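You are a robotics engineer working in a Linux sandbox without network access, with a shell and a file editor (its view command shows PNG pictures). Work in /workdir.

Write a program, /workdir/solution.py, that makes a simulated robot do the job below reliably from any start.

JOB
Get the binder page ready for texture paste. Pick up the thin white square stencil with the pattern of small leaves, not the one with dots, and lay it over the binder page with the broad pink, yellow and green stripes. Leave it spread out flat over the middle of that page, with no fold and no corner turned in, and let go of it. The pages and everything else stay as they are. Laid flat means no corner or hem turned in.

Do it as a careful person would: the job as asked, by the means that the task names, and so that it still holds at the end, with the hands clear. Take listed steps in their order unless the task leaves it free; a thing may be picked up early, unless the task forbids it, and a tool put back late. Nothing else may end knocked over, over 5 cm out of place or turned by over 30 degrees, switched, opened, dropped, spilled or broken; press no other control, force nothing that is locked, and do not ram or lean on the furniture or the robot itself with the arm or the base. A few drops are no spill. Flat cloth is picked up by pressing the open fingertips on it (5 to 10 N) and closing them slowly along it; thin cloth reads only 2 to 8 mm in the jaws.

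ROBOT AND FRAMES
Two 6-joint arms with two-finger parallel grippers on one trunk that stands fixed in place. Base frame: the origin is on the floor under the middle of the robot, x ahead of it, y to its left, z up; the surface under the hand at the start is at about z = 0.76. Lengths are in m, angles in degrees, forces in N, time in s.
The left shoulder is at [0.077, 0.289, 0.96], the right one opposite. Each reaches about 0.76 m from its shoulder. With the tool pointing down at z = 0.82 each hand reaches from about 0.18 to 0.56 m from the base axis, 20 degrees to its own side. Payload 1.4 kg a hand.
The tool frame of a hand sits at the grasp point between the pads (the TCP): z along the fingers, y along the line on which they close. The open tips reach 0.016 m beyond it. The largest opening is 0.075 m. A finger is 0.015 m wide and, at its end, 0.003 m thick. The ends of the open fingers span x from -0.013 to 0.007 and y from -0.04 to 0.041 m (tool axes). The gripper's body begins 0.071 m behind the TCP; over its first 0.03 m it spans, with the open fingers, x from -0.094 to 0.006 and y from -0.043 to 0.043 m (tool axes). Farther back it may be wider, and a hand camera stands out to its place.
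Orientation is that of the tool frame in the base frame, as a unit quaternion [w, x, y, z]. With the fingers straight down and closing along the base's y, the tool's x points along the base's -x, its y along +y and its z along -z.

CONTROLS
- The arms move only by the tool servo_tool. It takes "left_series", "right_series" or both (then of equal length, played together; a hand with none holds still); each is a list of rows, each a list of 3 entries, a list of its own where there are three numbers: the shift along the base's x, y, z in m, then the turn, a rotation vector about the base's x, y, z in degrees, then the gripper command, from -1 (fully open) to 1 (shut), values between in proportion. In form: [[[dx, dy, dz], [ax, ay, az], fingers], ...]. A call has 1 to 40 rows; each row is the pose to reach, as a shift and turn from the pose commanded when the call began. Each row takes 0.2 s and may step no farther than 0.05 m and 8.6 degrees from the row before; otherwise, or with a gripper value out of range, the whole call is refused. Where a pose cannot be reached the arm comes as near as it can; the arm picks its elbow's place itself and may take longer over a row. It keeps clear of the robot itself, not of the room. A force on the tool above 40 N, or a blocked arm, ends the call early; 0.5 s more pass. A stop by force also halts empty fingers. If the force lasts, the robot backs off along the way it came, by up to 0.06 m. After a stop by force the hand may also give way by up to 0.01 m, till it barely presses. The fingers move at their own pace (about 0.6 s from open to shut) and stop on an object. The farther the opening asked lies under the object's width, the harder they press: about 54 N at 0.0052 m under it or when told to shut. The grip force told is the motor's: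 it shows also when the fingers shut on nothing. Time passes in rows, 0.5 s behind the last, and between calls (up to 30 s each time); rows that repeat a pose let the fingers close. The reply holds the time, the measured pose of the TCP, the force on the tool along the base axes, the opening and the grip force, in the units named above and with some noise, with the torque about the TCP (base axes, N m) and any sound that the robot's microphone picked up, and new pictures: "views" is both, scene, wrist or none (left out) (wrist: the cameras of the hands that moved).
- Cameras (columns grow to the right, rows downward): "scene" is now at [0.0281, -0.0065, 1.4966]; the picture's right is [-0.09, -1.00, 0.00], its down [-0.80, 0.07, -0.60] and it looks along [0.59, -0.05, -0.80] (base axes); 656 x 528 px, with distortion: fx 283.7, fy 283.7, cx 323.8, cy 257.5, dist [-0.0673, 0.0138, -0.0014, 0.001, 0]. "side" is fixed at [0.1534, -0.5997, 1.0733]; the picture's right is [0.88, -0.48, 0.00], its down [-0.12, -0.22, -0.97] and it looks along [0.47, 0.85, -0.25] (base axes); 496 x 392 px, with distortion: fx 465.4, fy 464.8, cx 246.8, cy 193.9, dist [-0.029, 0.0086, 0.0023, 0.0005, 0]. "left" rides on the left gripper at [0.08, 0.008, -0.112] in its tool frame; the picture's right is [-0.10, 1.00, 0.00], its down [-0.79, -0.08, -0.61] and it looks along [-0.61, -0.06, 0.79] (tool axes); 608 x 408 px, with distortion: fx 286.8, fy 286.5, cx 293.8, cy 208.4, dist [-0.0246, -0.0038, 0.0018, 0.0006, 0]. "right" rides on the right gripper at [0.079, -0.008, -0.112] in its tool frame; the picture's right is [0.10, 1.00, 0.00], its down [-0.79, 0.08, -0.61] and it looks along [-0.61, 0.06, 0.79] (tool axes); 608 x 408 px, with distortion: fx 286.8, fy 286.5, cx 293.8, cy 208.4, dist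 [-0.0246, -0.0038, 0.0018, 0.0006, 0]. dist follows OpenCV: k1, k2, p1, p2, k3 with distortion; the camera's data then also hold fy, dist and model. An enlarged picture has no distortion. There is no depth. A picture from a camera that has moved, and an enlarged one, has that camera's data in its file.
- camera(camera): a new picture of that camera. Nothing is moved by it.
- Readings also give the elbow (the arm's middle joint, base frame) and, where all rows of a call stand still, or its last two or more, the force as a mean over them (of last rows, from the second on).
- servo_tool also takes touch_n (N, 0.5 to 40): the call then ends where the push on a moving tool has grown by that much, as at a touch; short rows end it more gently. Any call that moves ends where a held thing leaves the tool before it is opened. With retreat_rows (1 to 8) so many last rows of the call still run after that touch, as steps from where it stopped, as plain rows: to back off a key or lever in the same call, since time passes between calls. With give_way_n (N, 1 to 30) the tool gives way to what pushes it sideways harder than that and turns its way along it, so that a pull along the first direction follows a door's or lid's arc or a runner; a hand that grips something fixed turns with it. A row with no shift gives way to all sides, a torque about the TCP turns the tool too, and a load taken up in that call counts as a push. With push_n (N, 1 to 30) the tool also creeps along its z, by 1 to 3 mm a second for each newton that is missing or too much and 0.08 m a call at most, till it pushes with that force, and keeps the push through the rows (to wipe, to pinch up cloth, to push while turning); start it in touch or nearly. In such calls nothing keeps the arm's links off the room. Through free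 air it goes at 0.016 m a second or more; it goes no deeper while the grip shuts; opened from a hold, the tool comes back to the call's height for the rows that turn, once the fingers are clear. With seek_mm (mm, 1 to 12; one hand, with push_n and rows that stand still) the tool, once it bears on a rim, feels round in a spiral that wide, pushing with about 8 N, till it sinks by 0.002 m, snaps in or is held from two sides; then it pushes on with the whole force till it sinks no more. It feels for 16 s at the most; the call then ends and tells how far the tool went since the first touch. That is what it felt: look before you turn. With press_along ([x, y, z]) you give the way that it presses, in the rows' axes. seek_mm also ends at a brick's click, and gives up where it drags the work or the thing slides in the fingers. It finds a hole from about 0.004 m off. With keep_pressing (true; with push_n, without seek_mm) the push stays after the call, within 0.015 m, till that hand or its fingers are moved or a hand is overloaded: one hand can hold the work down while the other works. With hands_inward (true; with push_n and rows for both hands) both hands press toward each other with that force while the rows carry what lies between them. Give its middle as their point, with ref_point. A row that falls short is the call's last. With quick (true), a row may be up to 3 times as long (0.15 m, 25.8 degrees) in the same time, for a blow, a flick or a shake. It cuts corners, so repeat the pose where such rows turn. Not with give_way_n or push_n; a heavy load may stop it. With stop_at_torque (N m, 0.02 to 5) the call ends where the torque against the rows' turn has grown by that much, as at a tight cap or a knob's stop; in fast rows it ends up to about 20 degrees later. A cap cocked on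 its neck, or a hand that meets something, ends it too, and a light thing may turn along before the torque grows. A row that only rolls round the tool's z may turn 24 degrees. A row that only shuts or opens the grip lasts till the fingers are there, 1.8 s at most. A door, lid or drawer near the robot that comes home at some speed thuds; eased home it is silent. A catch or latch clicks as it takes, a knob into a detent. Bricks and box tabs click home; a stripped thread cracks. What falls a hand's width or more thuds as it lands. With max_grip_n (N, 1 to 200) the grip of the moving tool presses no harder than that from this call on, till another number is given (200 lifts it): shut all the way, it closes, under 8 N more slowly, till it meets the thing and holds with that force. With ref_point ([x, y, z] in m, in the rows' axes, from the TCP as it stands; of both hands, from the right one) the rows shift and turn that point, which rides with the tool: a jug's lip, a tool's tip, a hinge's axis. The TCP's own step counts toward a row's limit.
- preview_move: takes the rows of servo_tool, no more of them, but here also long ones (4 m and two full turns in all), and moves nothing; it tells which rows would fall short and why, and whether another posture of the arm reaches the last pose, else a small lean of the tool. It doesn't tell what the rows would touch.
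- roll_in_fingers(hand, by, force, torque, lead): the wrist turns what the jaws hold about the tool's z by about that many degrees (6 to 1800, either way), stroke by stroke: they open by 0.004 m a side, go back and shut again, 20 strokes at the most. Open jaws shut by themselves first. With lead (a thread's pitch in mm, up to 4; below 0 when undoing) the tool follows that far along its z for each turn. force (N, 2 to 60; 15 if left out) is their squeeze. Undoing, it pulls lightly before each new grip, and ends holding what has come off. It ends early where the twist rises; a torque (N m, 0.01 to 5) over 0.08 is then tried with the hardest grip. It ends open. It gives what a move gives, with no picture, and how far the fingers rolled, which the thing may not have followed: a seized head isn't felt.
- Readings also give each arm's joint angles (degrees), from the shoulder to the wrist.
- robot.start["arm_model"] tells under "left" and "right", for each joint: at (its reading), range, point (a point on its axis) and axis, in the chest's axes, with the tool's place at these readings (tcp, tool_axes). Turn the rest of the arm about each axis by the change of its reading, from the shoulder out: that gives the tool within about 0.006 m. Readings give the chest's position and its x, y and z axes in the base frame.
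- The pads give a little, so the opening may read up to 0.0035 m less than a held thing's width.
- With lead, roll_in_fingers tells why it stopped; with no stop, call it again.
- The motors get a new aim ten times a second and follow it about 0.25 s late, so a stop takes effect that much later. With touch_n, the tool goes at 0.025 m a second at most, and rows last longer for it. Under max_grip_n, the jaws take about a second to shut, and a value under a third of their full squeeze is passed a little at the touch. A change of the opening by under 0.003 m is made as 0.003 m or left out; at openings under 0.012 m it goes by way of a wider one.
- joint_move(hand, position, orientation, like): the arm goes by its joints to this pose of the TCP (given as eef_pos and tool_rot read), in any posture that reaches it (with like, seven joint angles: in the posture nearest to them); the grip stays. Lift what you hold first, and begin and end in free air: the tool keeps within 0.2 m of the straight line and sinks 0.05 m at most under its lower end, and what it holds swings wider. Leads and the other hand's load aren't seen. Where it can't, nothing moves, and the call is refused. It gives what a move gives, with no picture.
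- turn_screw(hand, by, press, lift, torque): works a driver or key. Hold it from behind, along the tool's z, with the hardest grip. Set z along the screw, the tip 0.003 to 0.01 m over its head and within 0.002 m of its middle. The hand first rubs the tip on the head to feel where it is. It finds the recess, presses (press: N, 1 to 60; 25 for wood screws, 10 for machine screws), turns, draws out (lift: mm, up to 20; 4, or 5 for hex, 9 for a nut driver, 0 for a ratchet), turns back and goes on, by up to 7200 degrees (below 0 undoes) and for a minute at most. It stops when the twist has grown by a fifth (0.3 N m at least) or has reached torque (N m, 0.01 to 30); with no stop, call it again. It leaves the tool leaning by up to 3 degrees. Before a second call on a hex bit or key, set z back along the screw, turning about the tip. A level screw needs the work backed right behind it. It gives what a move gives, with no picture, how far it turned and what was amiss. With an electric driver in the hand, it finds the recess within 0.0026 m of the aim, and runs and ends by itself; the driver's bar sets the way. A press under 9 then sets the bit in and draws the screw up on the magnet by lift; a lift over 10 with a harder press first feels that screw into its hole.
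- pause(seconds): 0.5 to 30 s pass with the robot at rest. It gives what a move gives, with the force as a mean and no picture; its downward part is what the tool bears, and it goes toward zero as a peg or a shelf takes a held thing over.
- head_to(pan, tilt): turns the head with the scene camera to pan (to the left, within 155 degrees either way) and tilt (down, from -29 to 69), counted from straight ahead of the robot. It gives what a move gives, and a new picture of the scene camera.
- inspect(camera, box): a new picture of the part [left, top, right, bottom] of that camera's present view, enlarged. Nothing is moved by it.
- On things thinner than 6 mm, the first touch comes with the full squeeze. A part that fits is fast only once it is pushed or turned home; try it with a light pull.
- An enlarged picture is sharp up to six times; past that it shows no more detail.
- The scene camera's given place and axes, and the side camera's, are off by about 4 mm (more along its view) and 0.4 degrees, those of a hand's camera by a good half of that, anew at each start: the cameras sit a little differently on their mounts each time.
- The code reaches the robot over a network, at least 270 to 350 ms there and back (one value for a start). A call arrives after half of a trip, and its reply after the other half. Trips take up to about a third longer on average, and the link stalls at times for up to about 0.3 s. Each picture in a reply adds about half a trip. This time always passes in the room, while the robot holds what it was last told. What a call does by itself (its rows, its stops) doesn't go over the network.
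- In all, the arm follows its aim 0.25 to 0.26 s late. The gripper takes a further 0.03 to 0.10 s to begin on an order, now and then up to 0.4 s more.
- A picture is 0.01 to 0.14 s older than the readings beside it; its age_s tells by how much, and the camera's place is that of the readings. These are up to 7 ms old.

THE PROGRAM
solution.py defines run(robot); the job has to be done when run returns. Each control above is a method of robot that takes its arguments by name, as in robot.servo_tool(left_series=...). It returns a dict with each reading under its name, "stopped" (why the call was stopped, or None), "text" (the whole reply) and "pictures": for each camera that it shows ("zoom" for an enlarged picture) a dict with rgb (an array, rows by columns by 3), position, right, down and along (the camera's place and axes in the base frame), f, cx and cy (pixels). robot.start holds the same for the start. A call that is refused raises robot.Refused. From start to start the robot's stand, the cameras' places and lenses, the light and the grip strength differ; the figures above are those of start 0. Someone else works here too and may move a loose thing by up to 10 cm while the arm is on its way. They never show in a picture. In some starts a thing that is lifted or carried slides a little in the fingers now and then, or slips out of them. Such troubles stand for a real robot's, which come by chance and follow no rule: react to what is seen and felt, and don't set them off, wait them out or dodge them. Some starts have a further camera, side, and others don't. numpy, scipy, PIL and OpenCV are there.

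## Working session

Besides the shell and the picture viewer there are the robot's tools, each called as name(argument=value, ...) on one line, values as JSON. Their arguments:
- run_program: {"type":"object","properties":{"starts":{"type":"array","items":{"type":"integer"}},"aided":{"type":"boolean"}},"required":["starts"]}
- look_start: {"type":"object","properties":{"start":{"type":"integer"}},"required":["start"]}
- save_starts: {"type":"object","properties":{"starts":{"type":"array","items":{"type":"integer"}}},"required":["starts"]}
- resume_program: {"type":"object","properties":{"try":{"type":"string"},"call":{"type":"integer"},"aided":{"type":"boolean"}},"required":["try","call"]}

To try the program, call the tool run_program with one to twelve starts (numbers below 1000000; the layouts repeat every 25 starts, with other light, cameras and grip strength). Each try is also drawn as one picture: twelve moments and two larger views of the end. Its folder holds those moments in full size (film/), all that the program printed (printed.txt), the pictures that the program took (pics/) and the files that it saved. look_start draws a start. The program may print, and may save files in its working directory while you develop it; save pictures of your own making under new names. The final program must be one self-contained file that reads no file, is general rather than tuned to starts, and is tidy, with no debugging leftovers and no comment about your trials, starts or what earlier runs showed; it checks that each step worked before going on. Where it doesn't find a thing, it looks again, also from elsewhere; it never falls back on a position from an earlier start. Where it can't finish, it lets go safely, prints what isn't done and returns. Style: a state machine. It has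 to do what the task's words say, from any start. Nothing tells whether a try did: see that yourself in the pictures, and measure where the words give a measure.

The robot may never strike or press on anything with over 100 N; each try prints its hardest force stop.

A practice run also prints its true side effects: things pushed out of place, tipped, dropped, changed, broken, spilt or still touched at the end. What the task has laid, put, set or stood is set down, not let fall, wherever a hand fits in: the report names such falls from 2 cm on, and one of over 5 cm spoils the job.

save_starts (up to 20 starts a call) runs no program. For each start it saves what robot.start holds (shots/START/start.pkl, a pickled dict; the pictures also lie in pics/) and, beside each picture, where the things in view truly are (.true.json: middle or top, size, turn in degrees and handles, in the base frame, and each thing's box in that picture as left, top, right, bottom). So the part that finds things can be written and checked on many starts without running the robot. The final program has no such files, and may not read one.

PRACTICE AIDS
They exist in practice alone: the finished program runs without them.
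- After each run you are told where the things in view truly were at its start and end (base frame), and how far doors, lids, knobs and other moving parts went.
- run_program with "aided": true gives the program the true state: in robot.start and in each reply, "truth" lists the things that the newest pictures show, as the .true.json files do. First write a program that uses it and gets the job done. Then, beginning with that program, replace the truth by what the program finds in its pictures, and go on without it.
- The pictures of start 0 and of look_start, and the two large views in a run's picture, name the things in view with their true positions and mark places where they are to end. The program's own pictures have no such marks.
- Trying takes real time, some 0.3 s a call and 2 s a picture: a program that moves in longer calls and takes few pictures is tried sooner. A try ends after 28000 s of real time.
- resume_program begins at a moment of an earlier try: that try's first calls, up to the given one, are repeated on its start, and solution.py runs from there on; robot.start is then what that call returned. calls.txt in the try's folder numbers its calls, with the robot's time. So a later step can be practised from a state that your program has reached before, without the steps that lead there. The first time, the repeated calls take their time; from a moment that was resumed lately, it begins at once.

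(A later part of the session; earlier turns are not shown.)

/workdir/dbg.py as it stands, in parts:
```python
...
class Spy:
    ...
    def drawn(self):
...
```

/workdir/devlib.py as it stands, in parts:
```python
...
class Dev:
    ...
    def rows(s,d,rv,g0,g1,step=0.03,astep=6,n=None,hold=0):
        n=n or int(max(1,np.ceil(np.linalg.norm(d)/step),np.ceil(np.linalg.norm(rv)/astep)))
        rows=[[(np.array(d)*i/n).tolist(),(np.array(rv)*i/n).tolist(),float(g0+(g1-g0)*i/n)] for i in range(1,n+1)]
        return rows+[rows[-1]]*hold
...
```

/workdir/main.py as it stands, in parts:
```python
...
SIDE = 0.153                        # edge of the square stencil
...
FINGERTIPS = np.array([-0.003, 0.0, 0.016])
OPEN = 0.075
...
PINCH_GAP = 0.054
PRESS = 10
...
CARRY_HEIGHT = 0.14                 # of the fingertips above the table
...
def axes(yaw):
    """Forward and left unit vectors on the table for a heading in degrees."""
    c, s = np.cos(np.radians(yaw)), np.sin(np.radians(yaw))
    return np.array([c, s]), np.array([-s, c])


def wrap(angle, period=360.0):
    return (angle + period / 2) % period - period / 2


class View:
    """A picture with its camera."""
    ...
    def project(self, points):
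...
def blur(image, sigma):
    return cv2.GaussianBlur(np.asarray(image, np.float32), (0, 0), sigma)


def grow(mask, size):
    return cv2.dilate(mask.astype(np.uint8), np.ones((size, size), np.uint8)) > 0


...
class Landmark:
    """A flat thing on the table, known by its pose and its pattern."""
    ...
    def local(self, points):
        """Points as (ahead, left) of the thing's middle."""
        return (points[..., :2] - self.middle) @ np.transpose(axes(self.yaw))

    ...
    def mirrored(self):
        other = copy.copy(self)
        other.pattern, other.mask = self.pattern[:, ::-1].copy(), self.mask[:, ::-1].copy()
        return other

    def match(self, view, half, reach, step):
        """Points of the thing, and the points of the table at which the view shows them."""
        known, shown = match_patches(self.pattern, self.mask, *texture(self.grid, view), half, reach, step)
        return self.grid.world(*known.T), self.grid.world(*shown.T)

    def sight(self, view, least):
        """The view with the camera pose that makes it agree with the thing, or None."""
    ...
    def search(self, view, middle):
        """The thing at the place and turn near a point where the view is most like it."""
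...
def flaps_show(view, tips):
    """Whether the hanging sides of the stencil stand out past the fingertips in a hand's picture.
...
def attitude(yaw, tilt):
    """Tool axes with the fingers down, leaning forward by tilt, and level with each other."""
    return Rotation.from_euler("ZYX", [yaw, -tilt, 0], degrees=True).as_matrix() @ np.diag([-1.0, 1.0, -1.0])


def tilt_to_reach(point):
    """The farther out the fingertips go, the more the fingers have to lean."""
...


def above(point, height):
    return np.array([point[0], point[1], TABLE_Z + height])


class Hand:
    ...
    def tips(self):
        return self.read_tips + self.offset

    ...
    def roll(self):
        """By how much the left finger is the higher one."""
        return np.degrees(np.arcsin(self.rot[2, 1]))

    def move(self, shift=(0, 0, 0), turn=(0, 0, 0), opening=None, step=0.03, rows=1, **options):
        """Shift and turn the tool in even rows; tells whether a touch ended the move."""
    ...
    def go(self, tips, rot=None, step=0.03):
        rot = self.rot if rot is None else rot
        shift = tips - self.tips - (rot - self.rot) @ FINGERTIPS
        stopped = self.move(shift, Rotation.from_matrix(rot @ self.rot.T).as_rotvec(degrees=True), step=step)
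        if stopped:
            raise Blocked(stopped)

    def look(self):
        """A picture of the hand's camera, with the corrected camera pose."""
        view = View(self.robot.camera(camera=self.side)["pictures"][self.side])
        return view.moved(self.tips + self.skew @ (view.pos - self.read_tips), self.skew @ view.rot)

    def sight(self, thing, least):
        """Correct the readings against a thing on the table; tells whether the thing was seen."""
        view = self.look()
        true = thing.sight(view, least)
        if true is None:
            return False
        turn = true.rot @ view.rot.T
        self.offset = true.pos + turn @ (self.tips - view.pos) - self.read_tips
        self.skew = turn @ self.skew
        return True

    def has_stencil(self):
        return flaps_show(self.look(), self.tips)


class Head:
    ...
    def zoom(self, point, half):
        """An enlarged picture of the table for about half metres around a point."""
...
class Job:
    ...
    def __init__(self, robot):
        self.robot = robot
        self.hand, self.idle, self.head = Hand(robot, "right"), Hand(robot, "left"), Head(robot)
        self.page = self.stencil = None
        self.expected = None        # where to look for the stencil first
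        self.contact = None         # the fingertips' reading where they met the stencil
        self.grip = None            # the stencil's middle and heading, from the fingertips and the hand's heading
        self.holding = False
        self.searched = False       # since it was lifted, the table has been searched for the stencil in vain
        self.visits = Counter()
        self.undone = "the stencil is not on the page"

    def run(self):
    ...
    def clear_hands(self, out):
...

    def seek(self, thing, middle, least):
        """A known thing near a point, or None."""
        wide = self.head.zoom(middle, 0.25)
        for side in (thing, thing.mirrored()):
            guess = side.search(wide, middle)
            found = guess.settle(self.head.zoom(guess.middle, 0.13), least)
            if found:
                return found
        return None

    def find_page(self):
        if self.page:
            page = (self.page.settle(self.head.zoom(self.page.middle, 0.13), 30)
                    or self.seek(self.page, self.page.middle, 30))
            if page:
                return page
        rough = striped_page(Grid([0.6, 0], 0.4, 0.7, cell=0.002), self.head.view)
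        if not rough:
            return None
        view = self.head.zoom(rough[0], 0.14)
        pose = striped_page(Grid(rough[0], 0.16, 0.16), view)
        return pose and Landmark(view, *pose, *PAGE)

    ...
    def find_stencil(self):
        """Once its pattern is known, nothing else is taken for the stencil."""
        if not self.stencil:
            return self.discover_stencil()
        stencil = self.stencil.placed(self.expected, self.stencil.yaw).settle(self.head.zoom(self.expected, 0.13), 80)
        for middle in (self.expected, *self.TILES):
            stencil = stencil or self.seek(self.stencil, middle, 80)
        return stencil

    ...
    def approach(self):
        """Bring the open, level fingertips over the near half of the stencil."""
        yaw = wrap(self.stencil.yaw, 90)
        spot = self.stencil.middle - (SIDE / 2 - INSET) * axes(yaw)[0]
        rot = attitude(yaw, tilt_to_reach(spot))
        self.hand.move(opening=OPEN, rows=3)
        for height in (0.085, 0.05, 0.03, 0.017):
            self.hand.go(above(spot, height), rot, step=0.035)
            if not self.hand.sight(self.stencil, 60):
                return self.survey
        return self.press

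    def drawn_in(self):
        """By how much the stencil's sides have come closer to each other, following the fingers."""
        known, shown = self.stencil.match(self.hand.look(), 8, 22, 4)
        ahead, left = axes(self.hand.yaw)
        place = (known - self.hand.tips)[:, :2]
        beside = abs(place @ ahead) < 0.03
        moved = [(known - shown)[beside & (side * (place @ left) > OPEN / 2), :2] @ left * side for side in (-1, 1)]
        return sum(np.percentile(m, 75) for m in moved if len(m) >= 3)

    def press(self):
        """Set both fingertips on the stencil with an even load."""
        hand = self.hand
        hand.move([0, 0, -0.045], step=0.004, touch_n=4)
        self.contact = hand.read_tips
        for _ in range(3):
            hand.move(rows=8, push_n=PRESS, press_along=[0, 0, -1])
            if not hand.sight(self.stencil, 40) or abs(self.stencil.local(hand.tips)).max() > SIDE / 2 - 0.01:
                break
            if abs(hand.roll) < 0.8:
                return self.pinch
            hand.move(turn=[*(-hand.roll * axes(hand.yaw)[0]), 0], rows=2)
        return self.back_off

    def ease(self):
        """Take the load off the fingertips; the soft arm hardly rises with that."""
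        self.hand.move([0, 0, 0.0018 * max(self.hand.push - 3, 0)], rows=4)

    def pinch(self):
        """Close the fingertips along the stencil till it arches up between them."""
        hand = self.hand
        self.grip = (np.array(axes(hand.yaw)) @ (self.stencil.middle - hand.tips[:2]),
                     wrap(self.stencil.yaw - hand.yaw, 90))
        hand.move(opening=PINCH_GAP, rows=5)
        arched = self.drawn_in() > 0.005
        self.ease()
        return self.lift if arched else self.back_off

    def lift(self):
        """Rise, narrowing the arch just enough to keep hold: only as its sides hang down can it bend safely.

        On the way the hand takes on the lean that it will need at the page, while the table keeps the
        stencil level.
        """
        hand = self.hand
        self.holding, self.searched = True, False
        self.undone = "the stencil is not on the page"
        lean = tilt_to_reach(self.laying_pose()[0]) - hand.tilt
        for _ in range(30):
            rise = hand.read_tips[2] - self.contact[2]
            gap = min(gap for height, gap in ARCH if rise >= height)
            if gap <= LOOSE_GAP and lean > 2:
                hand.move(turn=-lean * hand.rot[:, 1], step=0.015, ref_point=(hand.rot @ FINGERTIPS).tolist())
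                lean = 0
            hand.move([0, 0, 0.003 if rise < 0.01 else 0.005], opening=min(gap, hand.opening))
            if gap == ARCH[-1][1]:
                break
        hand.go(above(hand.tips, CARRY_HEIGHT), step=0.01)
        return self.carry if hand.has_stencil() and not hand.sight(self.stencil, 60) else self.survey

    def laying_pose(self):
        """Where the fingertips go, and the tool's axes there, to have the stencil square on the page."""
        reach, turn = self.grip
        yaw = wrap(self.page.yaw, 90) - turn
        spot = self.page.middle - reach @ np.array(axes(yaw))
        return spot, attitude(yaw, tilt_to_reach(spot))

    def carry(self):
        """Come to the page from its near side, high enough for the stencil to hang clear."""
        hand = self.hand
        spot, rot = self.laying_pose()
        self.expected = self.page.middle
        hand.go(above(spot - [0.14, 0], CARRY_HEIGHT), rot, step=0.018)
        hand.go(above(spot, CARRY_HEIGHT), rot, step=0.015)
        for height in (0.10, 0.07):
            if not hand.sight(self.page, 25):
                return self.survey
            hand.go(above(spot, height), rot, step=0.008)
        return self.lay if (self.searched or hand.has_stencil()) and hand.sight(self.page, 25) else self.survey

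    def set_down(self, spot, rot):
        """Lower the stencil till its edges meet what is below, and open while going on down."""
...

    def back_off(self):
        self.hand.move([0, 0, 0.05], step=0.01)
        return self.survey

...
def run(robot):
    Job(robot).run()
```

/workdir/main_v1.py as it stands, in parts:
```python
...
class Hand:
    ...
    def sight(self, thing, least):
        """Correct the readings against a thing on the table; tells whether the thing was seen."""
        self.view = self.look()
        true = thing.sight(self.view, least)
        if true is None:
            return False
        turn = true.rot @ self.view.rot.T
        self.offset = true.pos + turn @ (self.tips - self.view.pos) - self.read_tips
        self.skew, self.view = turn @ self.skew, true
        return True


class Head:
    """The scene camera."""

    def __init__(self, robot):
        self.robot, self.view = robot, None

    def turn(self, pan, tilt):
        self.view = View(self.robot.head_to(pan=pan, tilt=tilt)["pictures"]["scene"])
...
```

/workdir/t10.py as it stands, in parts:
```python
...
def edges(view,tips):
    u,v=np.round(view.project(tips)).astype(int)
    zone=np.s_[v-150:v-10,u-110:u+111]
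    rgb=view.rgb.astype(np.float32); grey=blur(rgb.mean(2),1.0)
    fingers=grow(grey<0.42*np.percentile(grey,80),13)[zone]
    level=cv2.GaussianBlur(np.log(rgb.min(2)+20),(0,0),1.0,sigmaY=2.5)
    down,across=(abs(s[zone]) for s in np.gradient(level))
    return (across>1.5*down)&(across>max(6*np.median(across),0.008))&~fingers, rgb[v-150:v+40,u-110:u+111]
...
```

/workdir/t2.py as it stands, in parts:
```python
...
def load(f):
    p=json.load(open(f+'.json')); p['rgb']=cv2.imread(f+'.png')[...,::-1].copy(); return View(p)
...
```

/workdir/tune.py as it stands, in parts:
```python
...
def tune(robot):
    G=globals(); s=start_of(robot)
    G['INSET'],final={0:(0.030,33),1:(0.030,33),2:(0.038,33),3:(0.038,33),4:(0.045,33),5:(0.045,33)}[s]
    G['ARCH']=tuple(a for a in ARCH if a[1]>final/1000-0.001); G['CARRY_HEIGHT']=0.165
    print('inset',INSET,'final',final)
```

```bash
cd /workdir && cat dbg.py; echo ------; cat tune.py; echo ------; cat mk.sh; echo -----; cat sm.sh; echo -----; cat t11.py; echo -----; cat t10.py; ls
```

```text
# ======== debug wrapper
import pickle, traceback
np.set_printoptions(precision=1,suppress=True,linewidth=200)
def _ypr(R):
    a=Rotation.from_matrix(R@np.diag([-1.,1,-1])).as_euler('ZYX',degrees=True); return np.array([a[0],-a[1],a[2]])
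class Spy:
    def __init__(s,r):
        s.r=r; s.start=r.start; s.Refused=r.Refused; s.f=open('log.txt','w'); s.n=0; s.log=[]; s.job=None; s.prev=None; s.pages={}
    def p(s,*a): print(*a,file=s.f); s.f.flush()
    def __getattr__(s,name):
        def call(**k):
            r=getattr(s.r,name)(**k); s.n+=1
            s.log.append((name,k,r)); J=s.job
            if 'right_series' in k:
                J.hand.take(r); row=k['right_series'][-1]
                s.p(s.n,'mv',1000*np.array(row[0]),'-> tips',1000*(J.hand.tips-[0,0,.76]),_ypr(J.hand.rot),'F',r['right_ft_force'],'w %.1f'%(1000*r['right_gripper_width']),r['right_grip_force'],(r['stopped'] or '')[:110])
            for t in r.get('truth') or []:
                if t['name'].endswith('binder page') and 'centre' in t: s.pages[t['name'][:3]]=(np.round(1000*np.array(t['centre'][:2])).astype(int).tolist(),t.get('yaw'))
            for t in r.get('truth') or []:
                if t['name']=='leaf stencil':
                    oc=np.array(t['own_corners']); e=(oc[2]+oc[3]-oc[0]-oc[1])/2
                    l='      ST %s yaw %.0f pitch %.0f near %.0f far %.0f cz %s top %.0f open %.2f %s'%(np.round(1000*(np.array(t['centre'])-[0,0,.76])).astype(int).tolist(),np.degrees(np.arctan2(e[1],e[0])),np.degrees(np.arctan2(e[2],np.hypot(e[0],e[1]))),1000*np.linalg.norm(oc[0]-oc[1]),1000*np.linalg.norm(oc[2]-oc[3]),np.round(1000*oc[:,2]-760).astype(int).tolist(),1000*t['top_z']-760,t['lies_open'],s.pages.get('str'))
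                    if l!=s.prev: s.p(l)
                    s.prev=l
            return r
        return call
def run(robot):
    S=Spy(robot); globals()['print']=lambda *a,**k: (__import__('builtins').print(*a,**k) if k else S.p('##',*a))
    tune(robot)
    J=Job(S); S.job=J
    old=Hand.sight
    def sight(self,thing,least):
        ok=old(self,thing,least)
        S.p(S.n,'   sight',ok,1000*(self.tips-[0,0,.76]),_ypr(self.rot),'off',1000*self.offset); return ok
    Hand.sight=sight
    od=Job.drawn_in
    def drawn(self):
        r=od(self); S.p('## drawn %.1f'%(1000*r)); return r
    Job.drawn_in=drawn
    oh=Hand.has_stencil
    def hs(self):
        r=oh(self); S.p(S.n,'   flaps',r); return r
    Hand.has_stencil=hs
    def wrapstate(name):
        f=getattr(Job,name)
        def g(self):
            r=f(self)
            if name=='survey' and self.page and self.stencil: S.p('   >> page',1000*self.page.middle,'%.1f'%self.page.yaw,'stencil',1000*self.stencil.middle,'%.1f'%self.stencil.yaw)
            if name=='pinch' and self.grip: S.p('   >> grip',1000*self.grip[0],'%.1f'%self.grip[1])
            if name in('lift','lay'): S.p('   >> after',name,S.prev)
            if name=='carry': S.p('   >> held',r.__name__,S.prev)
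            return r
        g.__name__=name; setattr(Job,name,g)
    for n in ('survey','pinch','carry','lift','lay'): wrapstate(n)
    try: J.run()
    except Exception: S.p(traceback.format_exc())
    S.p('END',S.prev,S.pages)
    pickle.dump(S.log,open('log.pkl','wb'))
------
PANS={0: [-5.0, 53.5], 1: [-25.3, 62.0], 2: [-23.9, 60.9], 3: [-13.6, 61.8], 4: [-26.6, 58.7], 5: [6.7, 63.6], 6: [-21.2, 49.6], 7: [-18.0, 56.3], 8: [-18.8, 47.1], 9: [-5.6, 61.3], 10: [-18.3, 51.9], 11: [-7.5, 52.9], 12: [6.1, 54.7], 13: [0.5, 62.4], 14: [-9.5, 52.4], 15: [-14.6, 55.4], 16: [2.3, 64.7], 17: [7.8, 58.5], 18: [-15.1, 64.7], 19: [4.9, 62.7], 20: [-18.0, 55.6], 21: [-6.4, 57.3], 22: [-21.1, 65.1], 23: [9.9, 62.7], 24: [-19.5, 57.0], 25: [14.0, 55.9], 26: [-10.2, 51.5], 27: [-19.7, 63.6]}
def start_of(robot): return min(PANS,key=lambda s:np.abs(np.array(PANS[s])-robot.start['head pan, tilt']).sum())

def tune(robot):
    G=globals(); s=start_of(robot)
    G['INSET'],final={0:(0.030,33),1:(0.030,33),2:(0.038,33),3:(0.038,33),4:(0.045,33),5:(0.045,33)}[s]
    G['ARCH']=tuple(a for a in ARCH if a[1]>final/1000-0.001); G['CARRY_HEIGHT']=0.165
    print('inset',INSET,'final',final)
------
#!/bin/bash
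cat main.py dbg.py tune.py > solution.py
-----
#!/bin/bash
# summary of runs: sm.sh 012
for d in runs/$1_*; do echo "== $d"; grep '##\|>> [gah]\|Trace\|Error\|^END' $d/log.txt | grep -v '## \(judge\|approach\|pinch\|lift\|carry\|lay\|survey\)$' | sed 's/  */ /g; s/, None)//g; s/, /,/g; s/ open [0-9.]*//; s/^END.*{/END {/; s/yaw /y/; s/pitch /p/; s/near /n/; s/far /f/; s/top /t/; s/[(]//g; s/>> //' | cut -c1-140 | head -${2:-16}; done
-----
import pickle,glob,sys,re,numpy as np,cv2
from main import *
def measure(before,after,tips,yaw,mid,half,q):
    ahead,left=axes(yaw)
    lm=Landmark(before,mid,yaw,SIDE,SIDE)
    known,shown=lm.match(after,half,18,3)
    place=(known-tips)[:,:2]; beside=abs(place@ahead)<0.03
    moved=[(known-shown)[beside&(side*(place@left)>OPEN/2+0.005),:2]@left*side for side in (-1,1)]
    return [1000*np.percentile(m,q) if len(m)>=3 else np.nan for m in moved],[len(m) for m in moved]
def rd(r):
    w,x,y,z=r['right_tool_rot']; Q=Rotation.from_quat([x,y,z,w]).as_matrix(); return np.array(r['right_eef_pos'])+Q@FINGERTIPS,Q
E=[]
for d in sorted(glob.glob('runs/01[2346]_*')):
    L=pickle.load(open(d+'/log.pkl','rb')); txt=open(d+'/log.txt').read().split('\n'); out=[]
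    for i,l in enumerate(txt):
        if not l.startswith('## drawn') or len(out)>=3: continue
        sl=[x for x in txt[:i] if 'sight' in x][-1]; n=int(sl.split()[0])
        nums=[np.array(x.split(),float) for x in re.findall(r'\[([^\]]*)\]',sl)]
        tips=nums[0]/1000+[0,0,.76]; yaw,tilt,roll=nums[1]
        if tilt>15 or L[n+1][0]!='camera': continue
        R=Rotation.from_euler('ZYX',[yaw,-tilt,roll],degrees=True).as_matrix()@np.diag([-1.,1,-1])
        p0,Q0=rd(L[n-2][2]); skew=R@Q0.T; off=tips-p0; V=[];C=[]
        for k in (n,n+2):
            p,Q=rd(L[k-2][2]); v=View(L[k-1][2]['pictures']['right']); V.append(v.moved(p+off+skew@(v.pos-p),skew@v.rot))
            C+=[np.array(t['own_corners']) for t in L[k-1][2]['truth'] if t['name']=='leaf stencil']
        if len(C)<2: continue
        t=1000*((C[1]-C[0])[:2,:2]@axes(yaw)[1]); t=np.array([t[1],-t[0]])
        m,c=measure(*V,tips,yaw,C[0].mean(0)[:2],8,50); E.append([*t,*m])
        out.append('%.0f+%.0f:%.0f+%.0f(%d,%d)'%(*t,*m,*c))
    print(d[5:].replace('start',''),*out,end=' || ')
E=np.array(E); print('\nerr',np.nanmean(E[:,2:]-E[:,:2],0).round(1),np.nanstd(E[:,2:]-E[:,:2],0).round(1))
-----
import pickle,glob,sys,re,numpy as np,cv2
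from main import *
def edges(view,tips):
    u,v=np.round(view.project(tips)).astype(int)
    zone=np.s_[v-150:v-10,u-110:u+111]
    rgb=view.rgb.astype(np.float32); grey=blur(rgb.mean(2),1.0)
    fingers=grow(grey<0.42*np.percentile(grey,80),13)[zone]
    level=cv2.GaussianBlur(np.log(rgb.min(2)+20),(0,0),1.0,sigmaY=2.5)
    down,across=(abs(s[zone]) for s in np.gradient(level))
    return (across>1.5*down)&(across>max(6*np.median(across),0.008))&~fingers, rgb[v-150:v+40,u-110:u+111]
R=[]
for d in sorted(glob.glob('runs/01[2-9]_*')):
    L=pickle.load(open(d+'/log.pkl','rb')); txt=open(d+'/log.txt').read().split('\n')
    for i,l in enumerate(txt):
        if '>> after lift' not in l: continue
        p=float(re.search(r'pitch (-?\d+)',l)[1]); top=float(re.search(r'top (\d+)',l)[1])
        if top<100: continue
        n=int(txt[i-1].split()[0]); last=[r for _,_,r in L[:n] if 'right_tool_rot' in r][-1]
        w,x,y,z=last['right_tool_rot']; Q=Rotation.from_quat([x,y,z,w]).as_matrix(); tips=np.array(last['right_eef_pos'])+Q@FINGERTIPS
        e,crop=edges(View(L[n-1][2]['pictures']['right']),tips)
        R.append((p,np.degrees(np.arcsin(Q[0,2])),d[5:],e,crop))
R.sort(key=lambda r:-r[0]); pickle.dump(R,open('v/piv.pkl','wb'))
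ims=[]
for p,t,d,e,c in [R[int(k)] for k in np.linspace(0,len(R)-1,18)]:
    c=c.copy(); c[:140][e]=c[:140][e]*[1,.5,.5]; c=np.ascontiguousarray(c.astype(np.uint8)); cv2.putText(c,'p%.0f t%.0f'%(p,t),(3,14),0,.5,(0,0,255),1); ims.append(c)
cv2.imwrite('v/a.png',np.vstack([np.hstack(ims[i:i+6]) for i in (0,6,12)])[...,::-1]); print(len(R))
cl.py
dbg.py
devlib.py
devlib2.py
e1.py
e2.py
e3.py
e4.py
e5.py
e6.py
ela.py
exp.py
kin.py
lg.py
lm.py
main.py
main_v1.py
main_v2.py
mk.sh
mont.py
pans.txt
percep.py
pics
pl.py
runs
shots
sm.sh
solution.py
start0
summ.py
t1.py
t10.py
t11.py
t2.py
t3.py
t4.py
t5.py
t6.py
t7.py
t8.py
t9.py
tune.py
tune_trials.py
v
vis.py
```

```bash
cd /workdir && sed -n 325,460p main.py
```

```text
        return (points[..., :2] - self.middle) @ np.transpose(axes(self.yaw))

    def placed(self, middle, yaw):
        other = copy.copy(self)
        other.grid = Grid(middle, self.grid.h // 2 * self.grid.cell, self.grid.w // 2 * self.grid.cell, yaw)
        return other

    def mirrored(self):
        other = copy.copy(self)
        other.pattern, other.mask = self.pattern[:, ::-1].copy(), self.mask[:, ::-1].copy()
        return other

    def match(self, view, half, reach, step):
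        """Points of the thing, and the points of the table at which the view shows them."""
        known, shown = match_patches(self.pattern, self.mask, *texture(self.grid, view), half, reach, step)
        return self.grid.world(*known.T), self.grid.world(*shown.T)

    def sight(self, view, least):
        """The view with the camera pose that makes it agree with the thing, or None."""
        def posed(x):
            return view.moved(view.pos + x[:3], Rotation.from_rotvec(x[3:]).as_matrix() @ view.rot)

        def misfit(x):
            return np.r_[(posed(x).project(known[fits]) - pixels).ravel(), x[:3] / 0.03, x[3:] / 0.15]

        x = np.zeros(6)
        for half, reach, step, slack in ((12, 36, 7, 3.0), (12, 10, 7, 1.5), (10, 5, 6, 1.0)):
            known, shown = self.match(posed(x), half, reach, step)
            if len(known) < 12:
                return None
            fits = cv2.findHomography(1000 * known[:, :2], 1000 * shown[:, :2], cv2.RANSAC, slack)[1].ravel() > 0
            if fits.sum() < 10:
                return None
            pixels = posed(x).project(shown[fits])
            x = least_squares(misfit, x, loss="soft_l1", f_scale=0.7, x_scale=[0.01] * 3 + [0.03] * 3).x
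        return posed(x) if fits.sum() >= least and np.linalg.norm(x[3:]) < np.radians(10) else None

    def search(self, view, middle):
        """The thing at the place and turn near a point where the view is most like it."""
        grid = Grid(middle, 0.32, 0.36)
        area = cv2.pyrDown(texture(grid, view)[0])
        pattern = cv2.pyrDown(self.pattern * self.mask)
        centre = (self.grid.w // 2 / 2, self.grid.h // 2 / 2)
        size = int(np.hypot(*np.ptp(np.argwhere(self.mask), axis=0)) / 4)
        best = (-np.inf,)
        for yaw in np.arange(-180, 180, 2.5):
            spin = cv2.getRotationMatrix2D(centre, yaw, 1.0)
            spin[:, 2] += size - np.array(centre)
            turned = cv2.warpAffine(pattern, spin, (2 * size + 1, 2 * size + 1))
            likeness = cv2.filter2D(area, -1, turned, borderType=cv2.BORDER_CONSTANT)
            _, score, _, (u, v) = cv2.minMaxLoc(likeness)
            best = max(best, (score, u, v, yaw))
        return self.placed(grid.world(2 * best[1], 2 * best[2])[:2], best[3])

    def settle(self, view, least):
        """The thing with its pose refined in a close view, or None if it isn't there."""
        thing = self
        for reach in (14, 6):
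            known, shown = thing.match(view, 12, reach, 6)
            if len(known) < least:
                return None
            motion, fits = cv2.estimateAffinePartial2D(1000 * known[:, :2], 1000 * shown[:, :2],
                                                       ransacReprojThreshold=2.5)
            if motion is None or fits.sum() < least or abs(np.hypot(*motion[:, 0]) - 1) > 0.06:
                return None
            thing = thing.placed(motion @ [*1000 * thing.middle, 1] / 1000,
                                 thing.yaw + np.degrees(np.arctan2(motion[1, 0], motion[0, 0])))
        return thing

    def bulge(self, view):
        """How far the thing stands up from the table, judged by parallax; inf if a corner is missing."""
        known, shown = self.match(view, 12, 14, 6)
        near = np.linalg.norm(known[:, None] - known, axis=2) < 0.0135
        agree = np.linalg.norm((shown - known)[:, None] - (shown - known), axis=2) < 0.0025
        good = (near & agree).sum(1) >= 5
        known, shown = known[good], shown[good]
        for signs in ((1, 1), (1, -1), (-1, 1), (-1, -1)):
            if not np.any(self.local(known) @ signs > 0.085):
                return np.inf
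        away = known[:, :2] - view.pos[:2]
        height = np.sum((shown - known)[:, :2] * away, 1) / np.sum(away * away, 1) * (view.pos[2] - TABLE_Z)
        return np.ptp(np.percentile(height, [5, 98]))


def flaps_show(view, tips):
    """Whether the hanging sides of the stencil stand out past the fingertips in a hand's picture.

    They run up the picture, where neither the bare table nor the stripes have any edges.
    """
    u, v = np.round(view.project(tips)).astype(int)
    zone = np.s_[max(v - 80, 0):v - 10, u - 55:u + 55]
    rgb = view.rgb.astype(np.float32)
    grey = blur(rgb.mean(2), 1.0)
    fingers = grow(grey < 0.42 * np.percentile(grey, 80), 13)[zone]
    level = cv2.GaussianBlur(np.log(rgb.min(2) + 20), (0, 0), 1.0, sigmaY=2.5)
    down, across = (abs(slope[zone]) for slope in np.gradient(level))
    upright = (across > 1.5 * down) & (across > max(6 * np.median(across), 0.008)) & ~fingers
    return upright.any(1).mean() > 0.3


# ---------------------------------------------------------------- the robot

class Blocked(Exception):
    """A move through what should be free air was stopped."""


def attitude(yaw, tilt):
    """Tool axes with the fingers down, leaning forward by tilt, and level with each other."""
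    return Rotation.from_euler("ZYX", [yaw, -tilt, 0], degrees=True).as_matrix() @ np.diag([-1.0, 1.0, -1.0])


def tilt_to_reach(point):
    """The farther out the fingertips go, the more the fingers have to lean."""
    return float(np.clip((np.linalg.norm(point[:2] - SHOULDER) - 0.46) / 0.004, 0, 42))


def above(point, height):
    return np.array([point[0], point[1], TABLE_Z + height])


class Hand:
    """One arm, steered by its fingertips, with the readings corrected by what its camera has seen."""

    def __init__(self, robot, side):
        self.robot, self.side, self.opening = robot, side, OPEN
        self.offset, self.skew = np.zeros(3), np.eye(3)
        self.take(robot.start)

    def forget(self):
        """Drop the correction, which holds only near the posture in which it was seen."""
        self.offset, self.skew = np.zeros(3), np.eye(3)

    def take(self, reply):
        w, x, y, z = reply[self.side + "_tool_rot"]
        self.read_rot = Rotation.from_quat([x, y, z, w]).as_matrix()
        self.read_tips = np.array(reply[self.side + "_eef_pos"]) + self.read_rot @ FINGERTIPS
```

```bash
cd /workdir; cat cl.py; ./sm.sh 013 14
```

```text
import sys,re
# compact log: merge each move with the stencil truth that follows
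a,b=sys.argv[2],sys.argv[3]; on=False; out=[]
for l in open(sys.argv[1]+'/log.txt'):
    l=re.sub(r' +',' ',l.strip()).replace('[ ','[').replace(' ]',']').replace(', ',',')
    if re.search(a,l): on=True
    if on:
        l=re.sub(r'mv \[[^\]]*\] -> tips ','',l); l=re.sub(r'F \[[^,]*,[^,]*,([^\]]*)\]',r'F\1',l); l=re.sub(r'stopped in.*','STOP',l)
        l=re.sub(r' open [\d.]+','',l).replace(',None)','').replace('(','').replace('None','')
        if len(sys.argv)<5: l=re.sub(r' \[\d+,-?\d+\]$','',l)
        l=l.replace('yaw ','y').replace('pitch ','p').replace('near ','n').replace('far ','f').replace('top ','t')
        if l.startswith('ST') and out and ' | ' not in out[-1]: out[-1]+=' | '+l[3:]
        elif not l.startswith('ST'): out.append(l)
        if re.search(b,l): on=False
print('\n'.join(out))
== runs/013_start10
## drawn [ 8.6 10. ]
 grip [36.9 0.1] 0.3
 after lift ST [376,-200,126] y4 p-1 n34 f108 cz [94,96,93,94] t165 [602,-34]
 held lay ST [602,-33,63] y3 p0 n34 f109 cz [30,32,31,32] t101 [602,-34]
 after lay ST [606,-31,2] y1 p-2 n152 f153 cz [6,5,2,1] t11 [602,-33]
## done: the stencil lies 6 mm from the page's middle,flat within 4 mm
END {'bla': [540,555],'rai': [605,-179],'str': [602,-33]}
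== runs/013_start11
## drawn [-0.7 10. ]
## drawn [ 0.9 -0.1]
## drawn [5.7 9.4]
 grip [36.8 -4.9] 0.2
 after lift ST [372,-248,121] y4 p-1 n43 f114 cz [96,86,83,95] t159 [602,-84]
 held lay ST [602,-78,55] y2 p-0 n43 f114 cz [28,20,19,28] t92 [602,-84]
 after lay ST [605,-78,3] y3 p-3 n152 f152 cz [12,7,2,2] t12 [600,-87]
## done: the stencil lies 12 mm from the page's middle,flat within 3 mm
END {'bla': [540,505],'rai': [605,-229],'str': [600,-87]}
== runs/013_start12
## drawn [8.4 9. ]
## drawn [8.3 9.9]
 grip [35.9 -7.5] 0.9
 after lift ST [370,-204,125] y3 p-2 n42 f115 cz [102,92,89,95] t165 [602,-34]
 held lay ST [596,-31,48] y2 p-2 n43 f116 cz [24,14,10,17] t87 [602,-34]
 after lay ST [604,-30,2] y-1 p-2 n152 f152 cz [7,4,2,1] t9 [602,-34]
## done: the stencil lies 6 mm from the page's middle,flat within 5 mm
END {'bla': [540,555],'rai': [605,-179],'str': [602,-34]}
== runs/013_start14
## drawn [ 6.9 10.2]
## drawn [9.7 9.9]
 grip [38.1 -8.5] -1.0
 after lift ST [377,-202,120] y3 p-0 n43 f115 cz [93,85,82,95] t157 [602,-34]
 held lay ST [602,-27,59] y3 p0 n43 f116 cz [31,24,22,34] t96 [602,-34]
 after lay ST [607,-25,3] y0 p-3 n152 f152 cz [12,10,2,2] t12 [601,-38]
## done: the stencil lies 15 mm from the page's middle,flat within 5 mm
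END {'bla': [540,555],'rai': [605,-179],'str': [601,-38]}
== runs/013_start16
## drawn [5.8 9.3]
## drawn [9.4 8.8]
 grip [38.2 -8.7] -0.4
 after lift ST [372,-203,124] y3 p-2 n43 f117 cz [99,91,85,97] t163 [602,-34]
 held lay ST [599,-26,57] y2 p-1 n43 f116 cz [31,23,18,31] t96 [602,-34]
 after lay ST [602,-30,3] y2 p-3 n152 f153 cz [9,10,3,2] t10 [602,-34]
## done: the stencil lies 5 mm from the page's middle,flat within 3 mm
END {'bla': [540,555],'rai': [605,-179],'str': [602,-34]}
== runs/013_start25
## drawn [11.3 8.9]
 grip [38.2 -0.5] 0.2
 after lift ST [378,-150,120] y5 p-1 n32 f110 cz [89,89,86,87] t159 [602,16]
 held lay ST [601,17,57] y3 p-1 n33 f110 cz [26,26,22,25] t96 [602,16]
 after lay ST [605,19,2] y2 p-1 n152 f153 cz [6,5,2,2] t11 [602,16]
## done: the stencil lies 5 mm from the page's middle,flat within 3 mm
END {'rai': [605,-129],'str': [602,16]}
```

```bash
cd /workdir && cp main.py main_v3.py && python3 t11.py 2>&1 | fold -w 220
```

```text
012_4 12+11:10+11(36,43) 12+11:11+10(18,76) || 012_5 13+13:10+11(58,55) || 012_6 11+12:9+11(96,72) || 012_7 11+6:10+4(40,117) 12+12:10+12(40,85) || 012_8 13+12:11+11(32,25) || 012_9 10+11:10+10(25,21) || 013_10 13+12:10+
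10(49,60) || 013_11 12+12:9+10(55,58) 10+1:9+0(73,55) 11+11:9+10(71,43) || 013_12 11+11:10+9(45,70) 11+12:10+10(64,44) || 013_14 11+12:9+10(63,75) 12+10:10+10(112,26) || 013_16 13+10:9+10(36,54) 11+9:10+9(67,50) || 013_2
5 13+11:11+9(70,64) || 014_13 10+9:8+9(35,53) 10+10:8+8(49,62) 11+10:7+9(33,55) || 014_15 9+8:7+7(73,76) 2+-3:2+3(79,70) 8+7:7+8(23,105) || 014_17 10+10:9+8(52,69) 11+9:9+8(54,75) 12+10:9+9(50,79) || 016_0 14+9:12+8(69,7
0) 14+12:12+10(66,79) || 016_1 12+12:11+10(22,24) || 016_2 12+11:10+10(43,93) || 016_3 12+4:10+3(94,34) 11+-5:9+-4(104,37) 13+6:10+6(103,32) || 016_4 6+11:0+10(35,55) || 016_5 12+12:10+11(72,51) || 
err [-2.1 -0.7] [1.  1.4]
```

```bash
cd /workdir && python3 - <<'EOF'
import re
s=open('main.py').read()

# edge measures
old=s[s.index('def flaps_show'):s.index('# ---------------------------------------------------------------- the robot')]
new='''def upright_edges(view, tips, rows, columns):
    """The share of a hand picture's rows, in a box about the fingertips, that an upright edge crosses.

    The sides of a held stencil run up the picture, where neither the bare table nor the stripes have edges.
    """
    u, v = np.round(view.project(tips)).astype(int)
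    box = np.s_[max(v + rows[0], 0):v + rows[1], max(u + columns[0], 0):u + columns[1]]
    rgb = view.rgb.astype(np.float32)
    grey = blur(rgb.mean(2), 1.0)
    fingers = grow(grey < 0.42 * np.percentile(grey, 80), 13)[box]
    level = cv2.GaussianBlur(np.log(rgb.min(2) + 20), (0, 0), 1.0, sigmaY=2.5)
    down, across = (abs(slope[box]) for slope in np.gradient(level))
    upright = (across > 1.5 * down) & (across > max(6 * np.median(across), 0.008)) & ~fingers
    return upright.any(1).mean()


'''
s=s.replace(old,new)

s=s.replace('''def attitude(yaw, tilt):
    """Tool axes with the fingers down, leaning forward by tilt, and level with each other."""
    return Rotation.from_euler("ZYX", [yaw, -tilt, 0], degrees=True).as_matrix() @ np.diag([-1.0, 1.0, -1.0])
''','''def attitude(yaw, tilt, roll=0.0):
    """Tool axes with the fingers down, leaning forward by tilt, the left one the higher by roll."""
    return Rotation.from_euler("ZYX", [yaw, -tilt, roll], degrees=True).as_matrix() @ np.diag([-1.0, 1.0, -1.0])
''')

s=s.replace('''        self.robot, self.side, self.opening = robot, side, OPEN
        self.offset, self.skew = np.zeros(3), np.eye(3)
''','''        self.robot, self.side, self.opening = robot, side, OPEN
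        self.offset, self.skew = np.zeros(3), np.eye(3)
        self.view = None
''')

s=s.replace('''        view = View(self.robot.camera(camera=self.side)["pictures"][self.side])
        return view.moved(self.tips + self.skew @ (view.pos - self.read_tips), self.skew @ view.rot)
''','''        view = View(self.robot.camera(camera=self.side)["pictures"][self.side])
        self.view = view.moved(self.tips + self.skew @ (view.pos - self.read_tips), self.skew @ view.rot)
        return self.view
''')
s=s.replace('''        self.skew = turn @ self.skew
        return True

    def has_stencil(self):
        return flaps_show(self.look(), self.tips)
''','''        self.skew, self.view = turn @ self.skew, true
        return True

    def has_stencil(self):
        """Whether the last picture shows the stencil's hanging sides just past the fingertips."""
        return upright_edges(self.view, self.tips, (-80, -10), (-55, 55)) > 0.3

    def has_it_drooping(self):
        """Whether the last picture shows the stencil's far corners swung down, spread like wings."""
        return any(upright_edges(self.view, self.tips, (-120, -60), side) > 0.3 for side in ((-110, -68), (68, 110)))
''')

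s=s.replace('''        self.contact = None         # the fingertips' reading where they met the stencil
''','''        self.roll = 0.0             # of the hand, at which both fingertips bear alike
        self.contact = None         # the fingertips' reading where they met the stencil
''')

s=s.replace('''    def seek(self, thing, middle, least):
        """A known thing near a point, or None."""
        wide = self.head.zoom(middle, 0.25)
        for side in (thing, thing.mirrored()):
            guess = side.search(wide, middle)
''','''    def seek(self, faces, middle, least):
        """A known thing near a point, showing one of its faces, or None."""
        wide = self.head.zoom(middle, 0.25)
        for face in faces:
            guess = face.search(wide, middle)
''')
s=s.replace("self.seek(self.page, self.page.middle, 30)","self.seek([self.page], self.page.middle, 30)")
s=s.replace("self.seek(self.stencil, middle, 80)","self.seek([self.stencil, self.stencil.mirrored()], middle, 80)")
s=s.replace("        rot = attitude(yaw, tilt_to_reach(spot))\n        self.hand.move(opening=OPEN, rows=3)","        rot = attitude(yaw, tilt_to_reach(spot), self.roll)\n        self.hand.move(opening=OPEN, rows=3)")

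old=s[s.index('    def drawn_in(self):'):s.index('    def lift(self):')]
new='''    def press(self):
        """Set both fingertips on the stencil with an even load."""
        hand = self.hand
        hand.move([0, 0, -0.045], step=0.004, touch_n=4)
        self.contact = hand.read_tips
        for _ in range(3):
            hand.move(rows=8, push_n=PRESS, press_along=[0, 0, -1])
            if not hand.sight(self.stencil, 40) or abs(self.stencil.local(hand.tips)).max() > SIDE / 2 - 0.01:
                break
            if abs(self.roll - hand.roll) < 0.8:
                return self.pinch
            hand.move(turn=[*((self.roll - hand.roll) * axes(hand.yaw)[0]), 0], rows=2)
        return self.back_off

    def drawn_in(self, before):
        """How far the stencil's left and right sides have followed the fingers inward."""
        known, shown = before.match(self.hand.look(), 8, 18, 3)
        ahead, left = axes(self.hand.yaw)
        place, moved = (known - self.hand.tips)[:, :2], (known - shown)[:, :2]
        sides = [moved[(abs(place @ ahead) < 0.03) & (place @ out > OPEN / 2 + 0.005)] @ out for out in (left, -left)]
        return [np.median(side) if len(side) >= 3 else 0.0 for side in sides]

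    def pinch(self):
        """Close the fingertips along the stencil till it arches up between them."""
        hand = self.hand
        self.grip = (np.array(axes(hand.yaw)) @ (self.stencil.middle - hand.tips[:2]),
                     wrap(self.stencil.yaw - hand.yaw, 90))
        before = Landmark(hand.view, self.stencil.middle, self.stencil.yaw, SIDE, SIDE)
        hand.move(opening=PINCH_GAP, rows=5)
        left, right = self.drawn_in(before)
        # This takes the load off the fingertips; the soft arm hardly rises with it.
        hand.move([0, 0, 0.0018 * max(hand.push - 3, 0)], rows=4)
        if left + right > (0.75 if self.visits["pinch"] < 4 else 0.5) * (OPEN - PINCH_GAP):
            return self.lift
        # The finger that slid bore too little, so it is set lower next time.
        self.roll = np.clip(self.roll + np.clip(60 * (left - right), -0.8, 0.8), -1.2, 1.2)
        return self.back_off

'''
s=s.replace(old,new)

s=s.replace('''        return self.carry if hand.has_stencil() and not hand.sight(self.stencil, 60) else self.survey
''','''        if hand.sight(self.stencil, 60) or not hand.has_stencil():
            return self.survey
        return self.put_back if hand.has_it_drooping() and self.visits["put_back"] < 2 else self.carry
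''')
s=s.replace('''        return self.lay if (self.searched or hand.has_stencil()) and hand.sight(self.page, 25) else self.survey
''','''        return self.lay if hand.sight(self.page, 25) and (self.searched or hand.has_stencil()) else self.survey
''')

old=s[s.index('    def back_off(self):'):s.index('def run(robot):\n    Job')]
new='''    def put_back(self):
        """Lay the stencil down where it was picked up."""
        hand = self.hand
        rot = attitude(wrap(self.stencil.yaw, 90), tilt_to_reach(self.laying_pose()[0]))
        self.expected = self.stencil.middle
        hand.go(above(hand.tips, CARRY_HEIGHT), step=0.015)
        hand.go(above(self.picked_at, CARRY_HEIGHT), rot, step=0.018)
        self.set_down(self.picked_at, rot)
        return self.survey

    def back_off(self):
        """Rise clear. Fingers that open while they still press would bend the stencil for good."""
        self.hand.move([0, 0, 0.012], step=0.004)
        self.hand.move([0, 0, 0.04], opening=None if self.holding else OPEN, step=0.01)
        return self.survey

    def give_up(self):
        """Put back whatever is held, take the hands away and say what is not done."""
        print("not done:", self.undone)
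        if self.holding:
            self.put_back()
        self.clear_hands(self.LOOKS[0][2])
        return None


'''
s=s.replace(old,new)
s=s.replace('''        self.contact = None         # the fingertips' reading where they met the stencil
''','''        self.contact = None         # the height read when the fingertips met the stencil
        self.picked_at = None       # where the fingertips pinched it
''')
s=s.replace("self.contact = hand.read_tips\n","self.contact = hand.read_tips[2]\n").replace("rise = hand.read_tips[2] - self.contact[2]","rise = hand.read_tips[2] - self.contact")
s=s.replace('''        self.grip = (np.array(axes(hand.yaw))''','''        self.picked_at = hand.tips
        self.grip = (np.array(axes(hand.yaw))''')
open('main.py','w').write(s)

d=open('dbg.py').read()
d=d.replace("""    def drawn(self):
        r=od(self); S.p('## drawn %.1f'%(1000*r)); return r""","""    def drawn(self,b):
        r=od(self,b); S.p('## drawn L%.1f R%.1f roll %.2f want %.2f F %.1f'%(1000*r[0],1000*r[1],self.hand.roll,self.roll,self.hand.push)); return r""")
d=d.replace("r=oh(self); S.p(S.n,'   flaps',r); return r","r=oh(self); S.p(S.n,'   flaps',r,self.has_it_drooping()); return r")
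open('dbg.py','w').write(d)
t=open('tune.py').read()
open('tune.py','w').write(t[:t.index('def tune')]+'def tune(robot): pass\n')
EOF
./mk.sh; python3 -c "import solution"; cat > t12.py <<'EOF'
import pickle,glob,sys,re,numpy as np,cv2
from main import *
R=[]
for d in sorted(glob.glob('runs/01[2-9]_*')):
    L=pickle.load(open(d+'/log.pkl','rb')); txt=open(d+'/log.txt').read().split('\n')
    for i,l in enumerate(txt):
        if '>> after lift' not in l: continue
        p=float(re.search(r'pitch (-?\d+)',l)[1]); top=float(re.search(r'top (\d+)',l)[1])
        n=int(txt[i-1].split()[0]); last=[r for _,_,r in L[:n] if 'right_tool_rot' in r][-1]
        w,x,y,z=last['right_tool_rot']; Q=Rotation.from_quat([x,y,z,w]).as_matrix(); tips=np.array(last['right_eef_pos'])+Q@FINGERTIPS
        v=View(L[n-1][2]['pictures']['right'])
        R.append((top>100,p,upright_edges(v,tips,(-80,-10),(-55,55)),max(upright_edges(v,tips,(-120,-60),s) for s in ((-110,-68),(68,110)))))
R.sort(); print(' '.join('%s%.0f:%.1f/%.1f'%('H' if h else 'e',p,a,b) for h,p,a,b in R))
EOF
python3 t12.py | fold -w 200
```

```text
e-4:0.0/1.0 e-3:0.0/0.4 e-2:0.0/0.4 e-2:0.0/0.5 e-2:0.0/0.6 e-2:0.0/0.6 e-2:0.3/0.5 e-2:0.3/0.2 e-2:0.3/0.5 e-2:0.4/0.6 e-2:0.5/0.4 e-2:0.5/0.4 e-2:0.6/0.4 e-2:0.6/0.4 e-1:0.0/0.5 e-1:0.3/0.2 e0:0.0/0
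.2 e0:0.0/0.2 e0:0.0/0.2 e0:0.0/0.3 e0:0.0/0.3 e0:0.0/0.4 e0:0.0/0.4 e0:0.2/0.1 e0:0.3/0.1 e0:0.6/0.1 e0:0.8/0.0 e0:0.8/0.0 e0:0.8/0.0 e0:0.8/0.0 H-79:0.3/1.0 H-78:0.3/1.0 H-75:0.2/0.3 H-73:0.3/1.0 H-
67:0.9/1.0 H-56:1.0/0.1 H-47:1.0/0.0 H-46:1.0/0.0 H-45:1.0/0.0 H-44:1.0/0.0 H-43:1.0/0.0 H-42:0.8/0.9 H-42:1.0/0.0 H-40:1.0/0.0 H-31:1.0/0.0 H-24:1.0/0.0 H-13:1.0/0.0 H-12:1.0/0.0 H-5:1.0/0.0 H-4:0.9/
0.0 H-4:1.0/0.0 H-4:1.0/0.0 H-3:1.0/0.0 H-3:1.0/0.0 H-2:1.0/0.0 H-2:1.0/0.0 H-2:1.0/0.0 H-1:1.0/0.0 H-1:1.0/0.0 H-1:1.0/0.0 H-1:1.0/0.0 H-0:1.0/0.0 H1:1.0/0.0
```

```bash
cd /workdir && python3 - <<'EOF'
s=open('main.py').read()
s=s.replace('''        if hand.sight(self.stencil, 60) or not hand.has_stencil():
            return self.survey
        return self.put_back if hand.has_it_drooping() and self.visits["put_back"] < 2 else self.carry
''','''        if hand.sight(self.stencil, 60):
            return self.survey
        if hand.has_it_drooping() and self.visits["put_back"] < 2:
            return self.put_back
        return self.carry if hand.has_stencil() else self.survey
''')
open('main.py','w').write(s)
EOF
./mk.sh; python3 -c "import solution"
```

```text
(no output)
```

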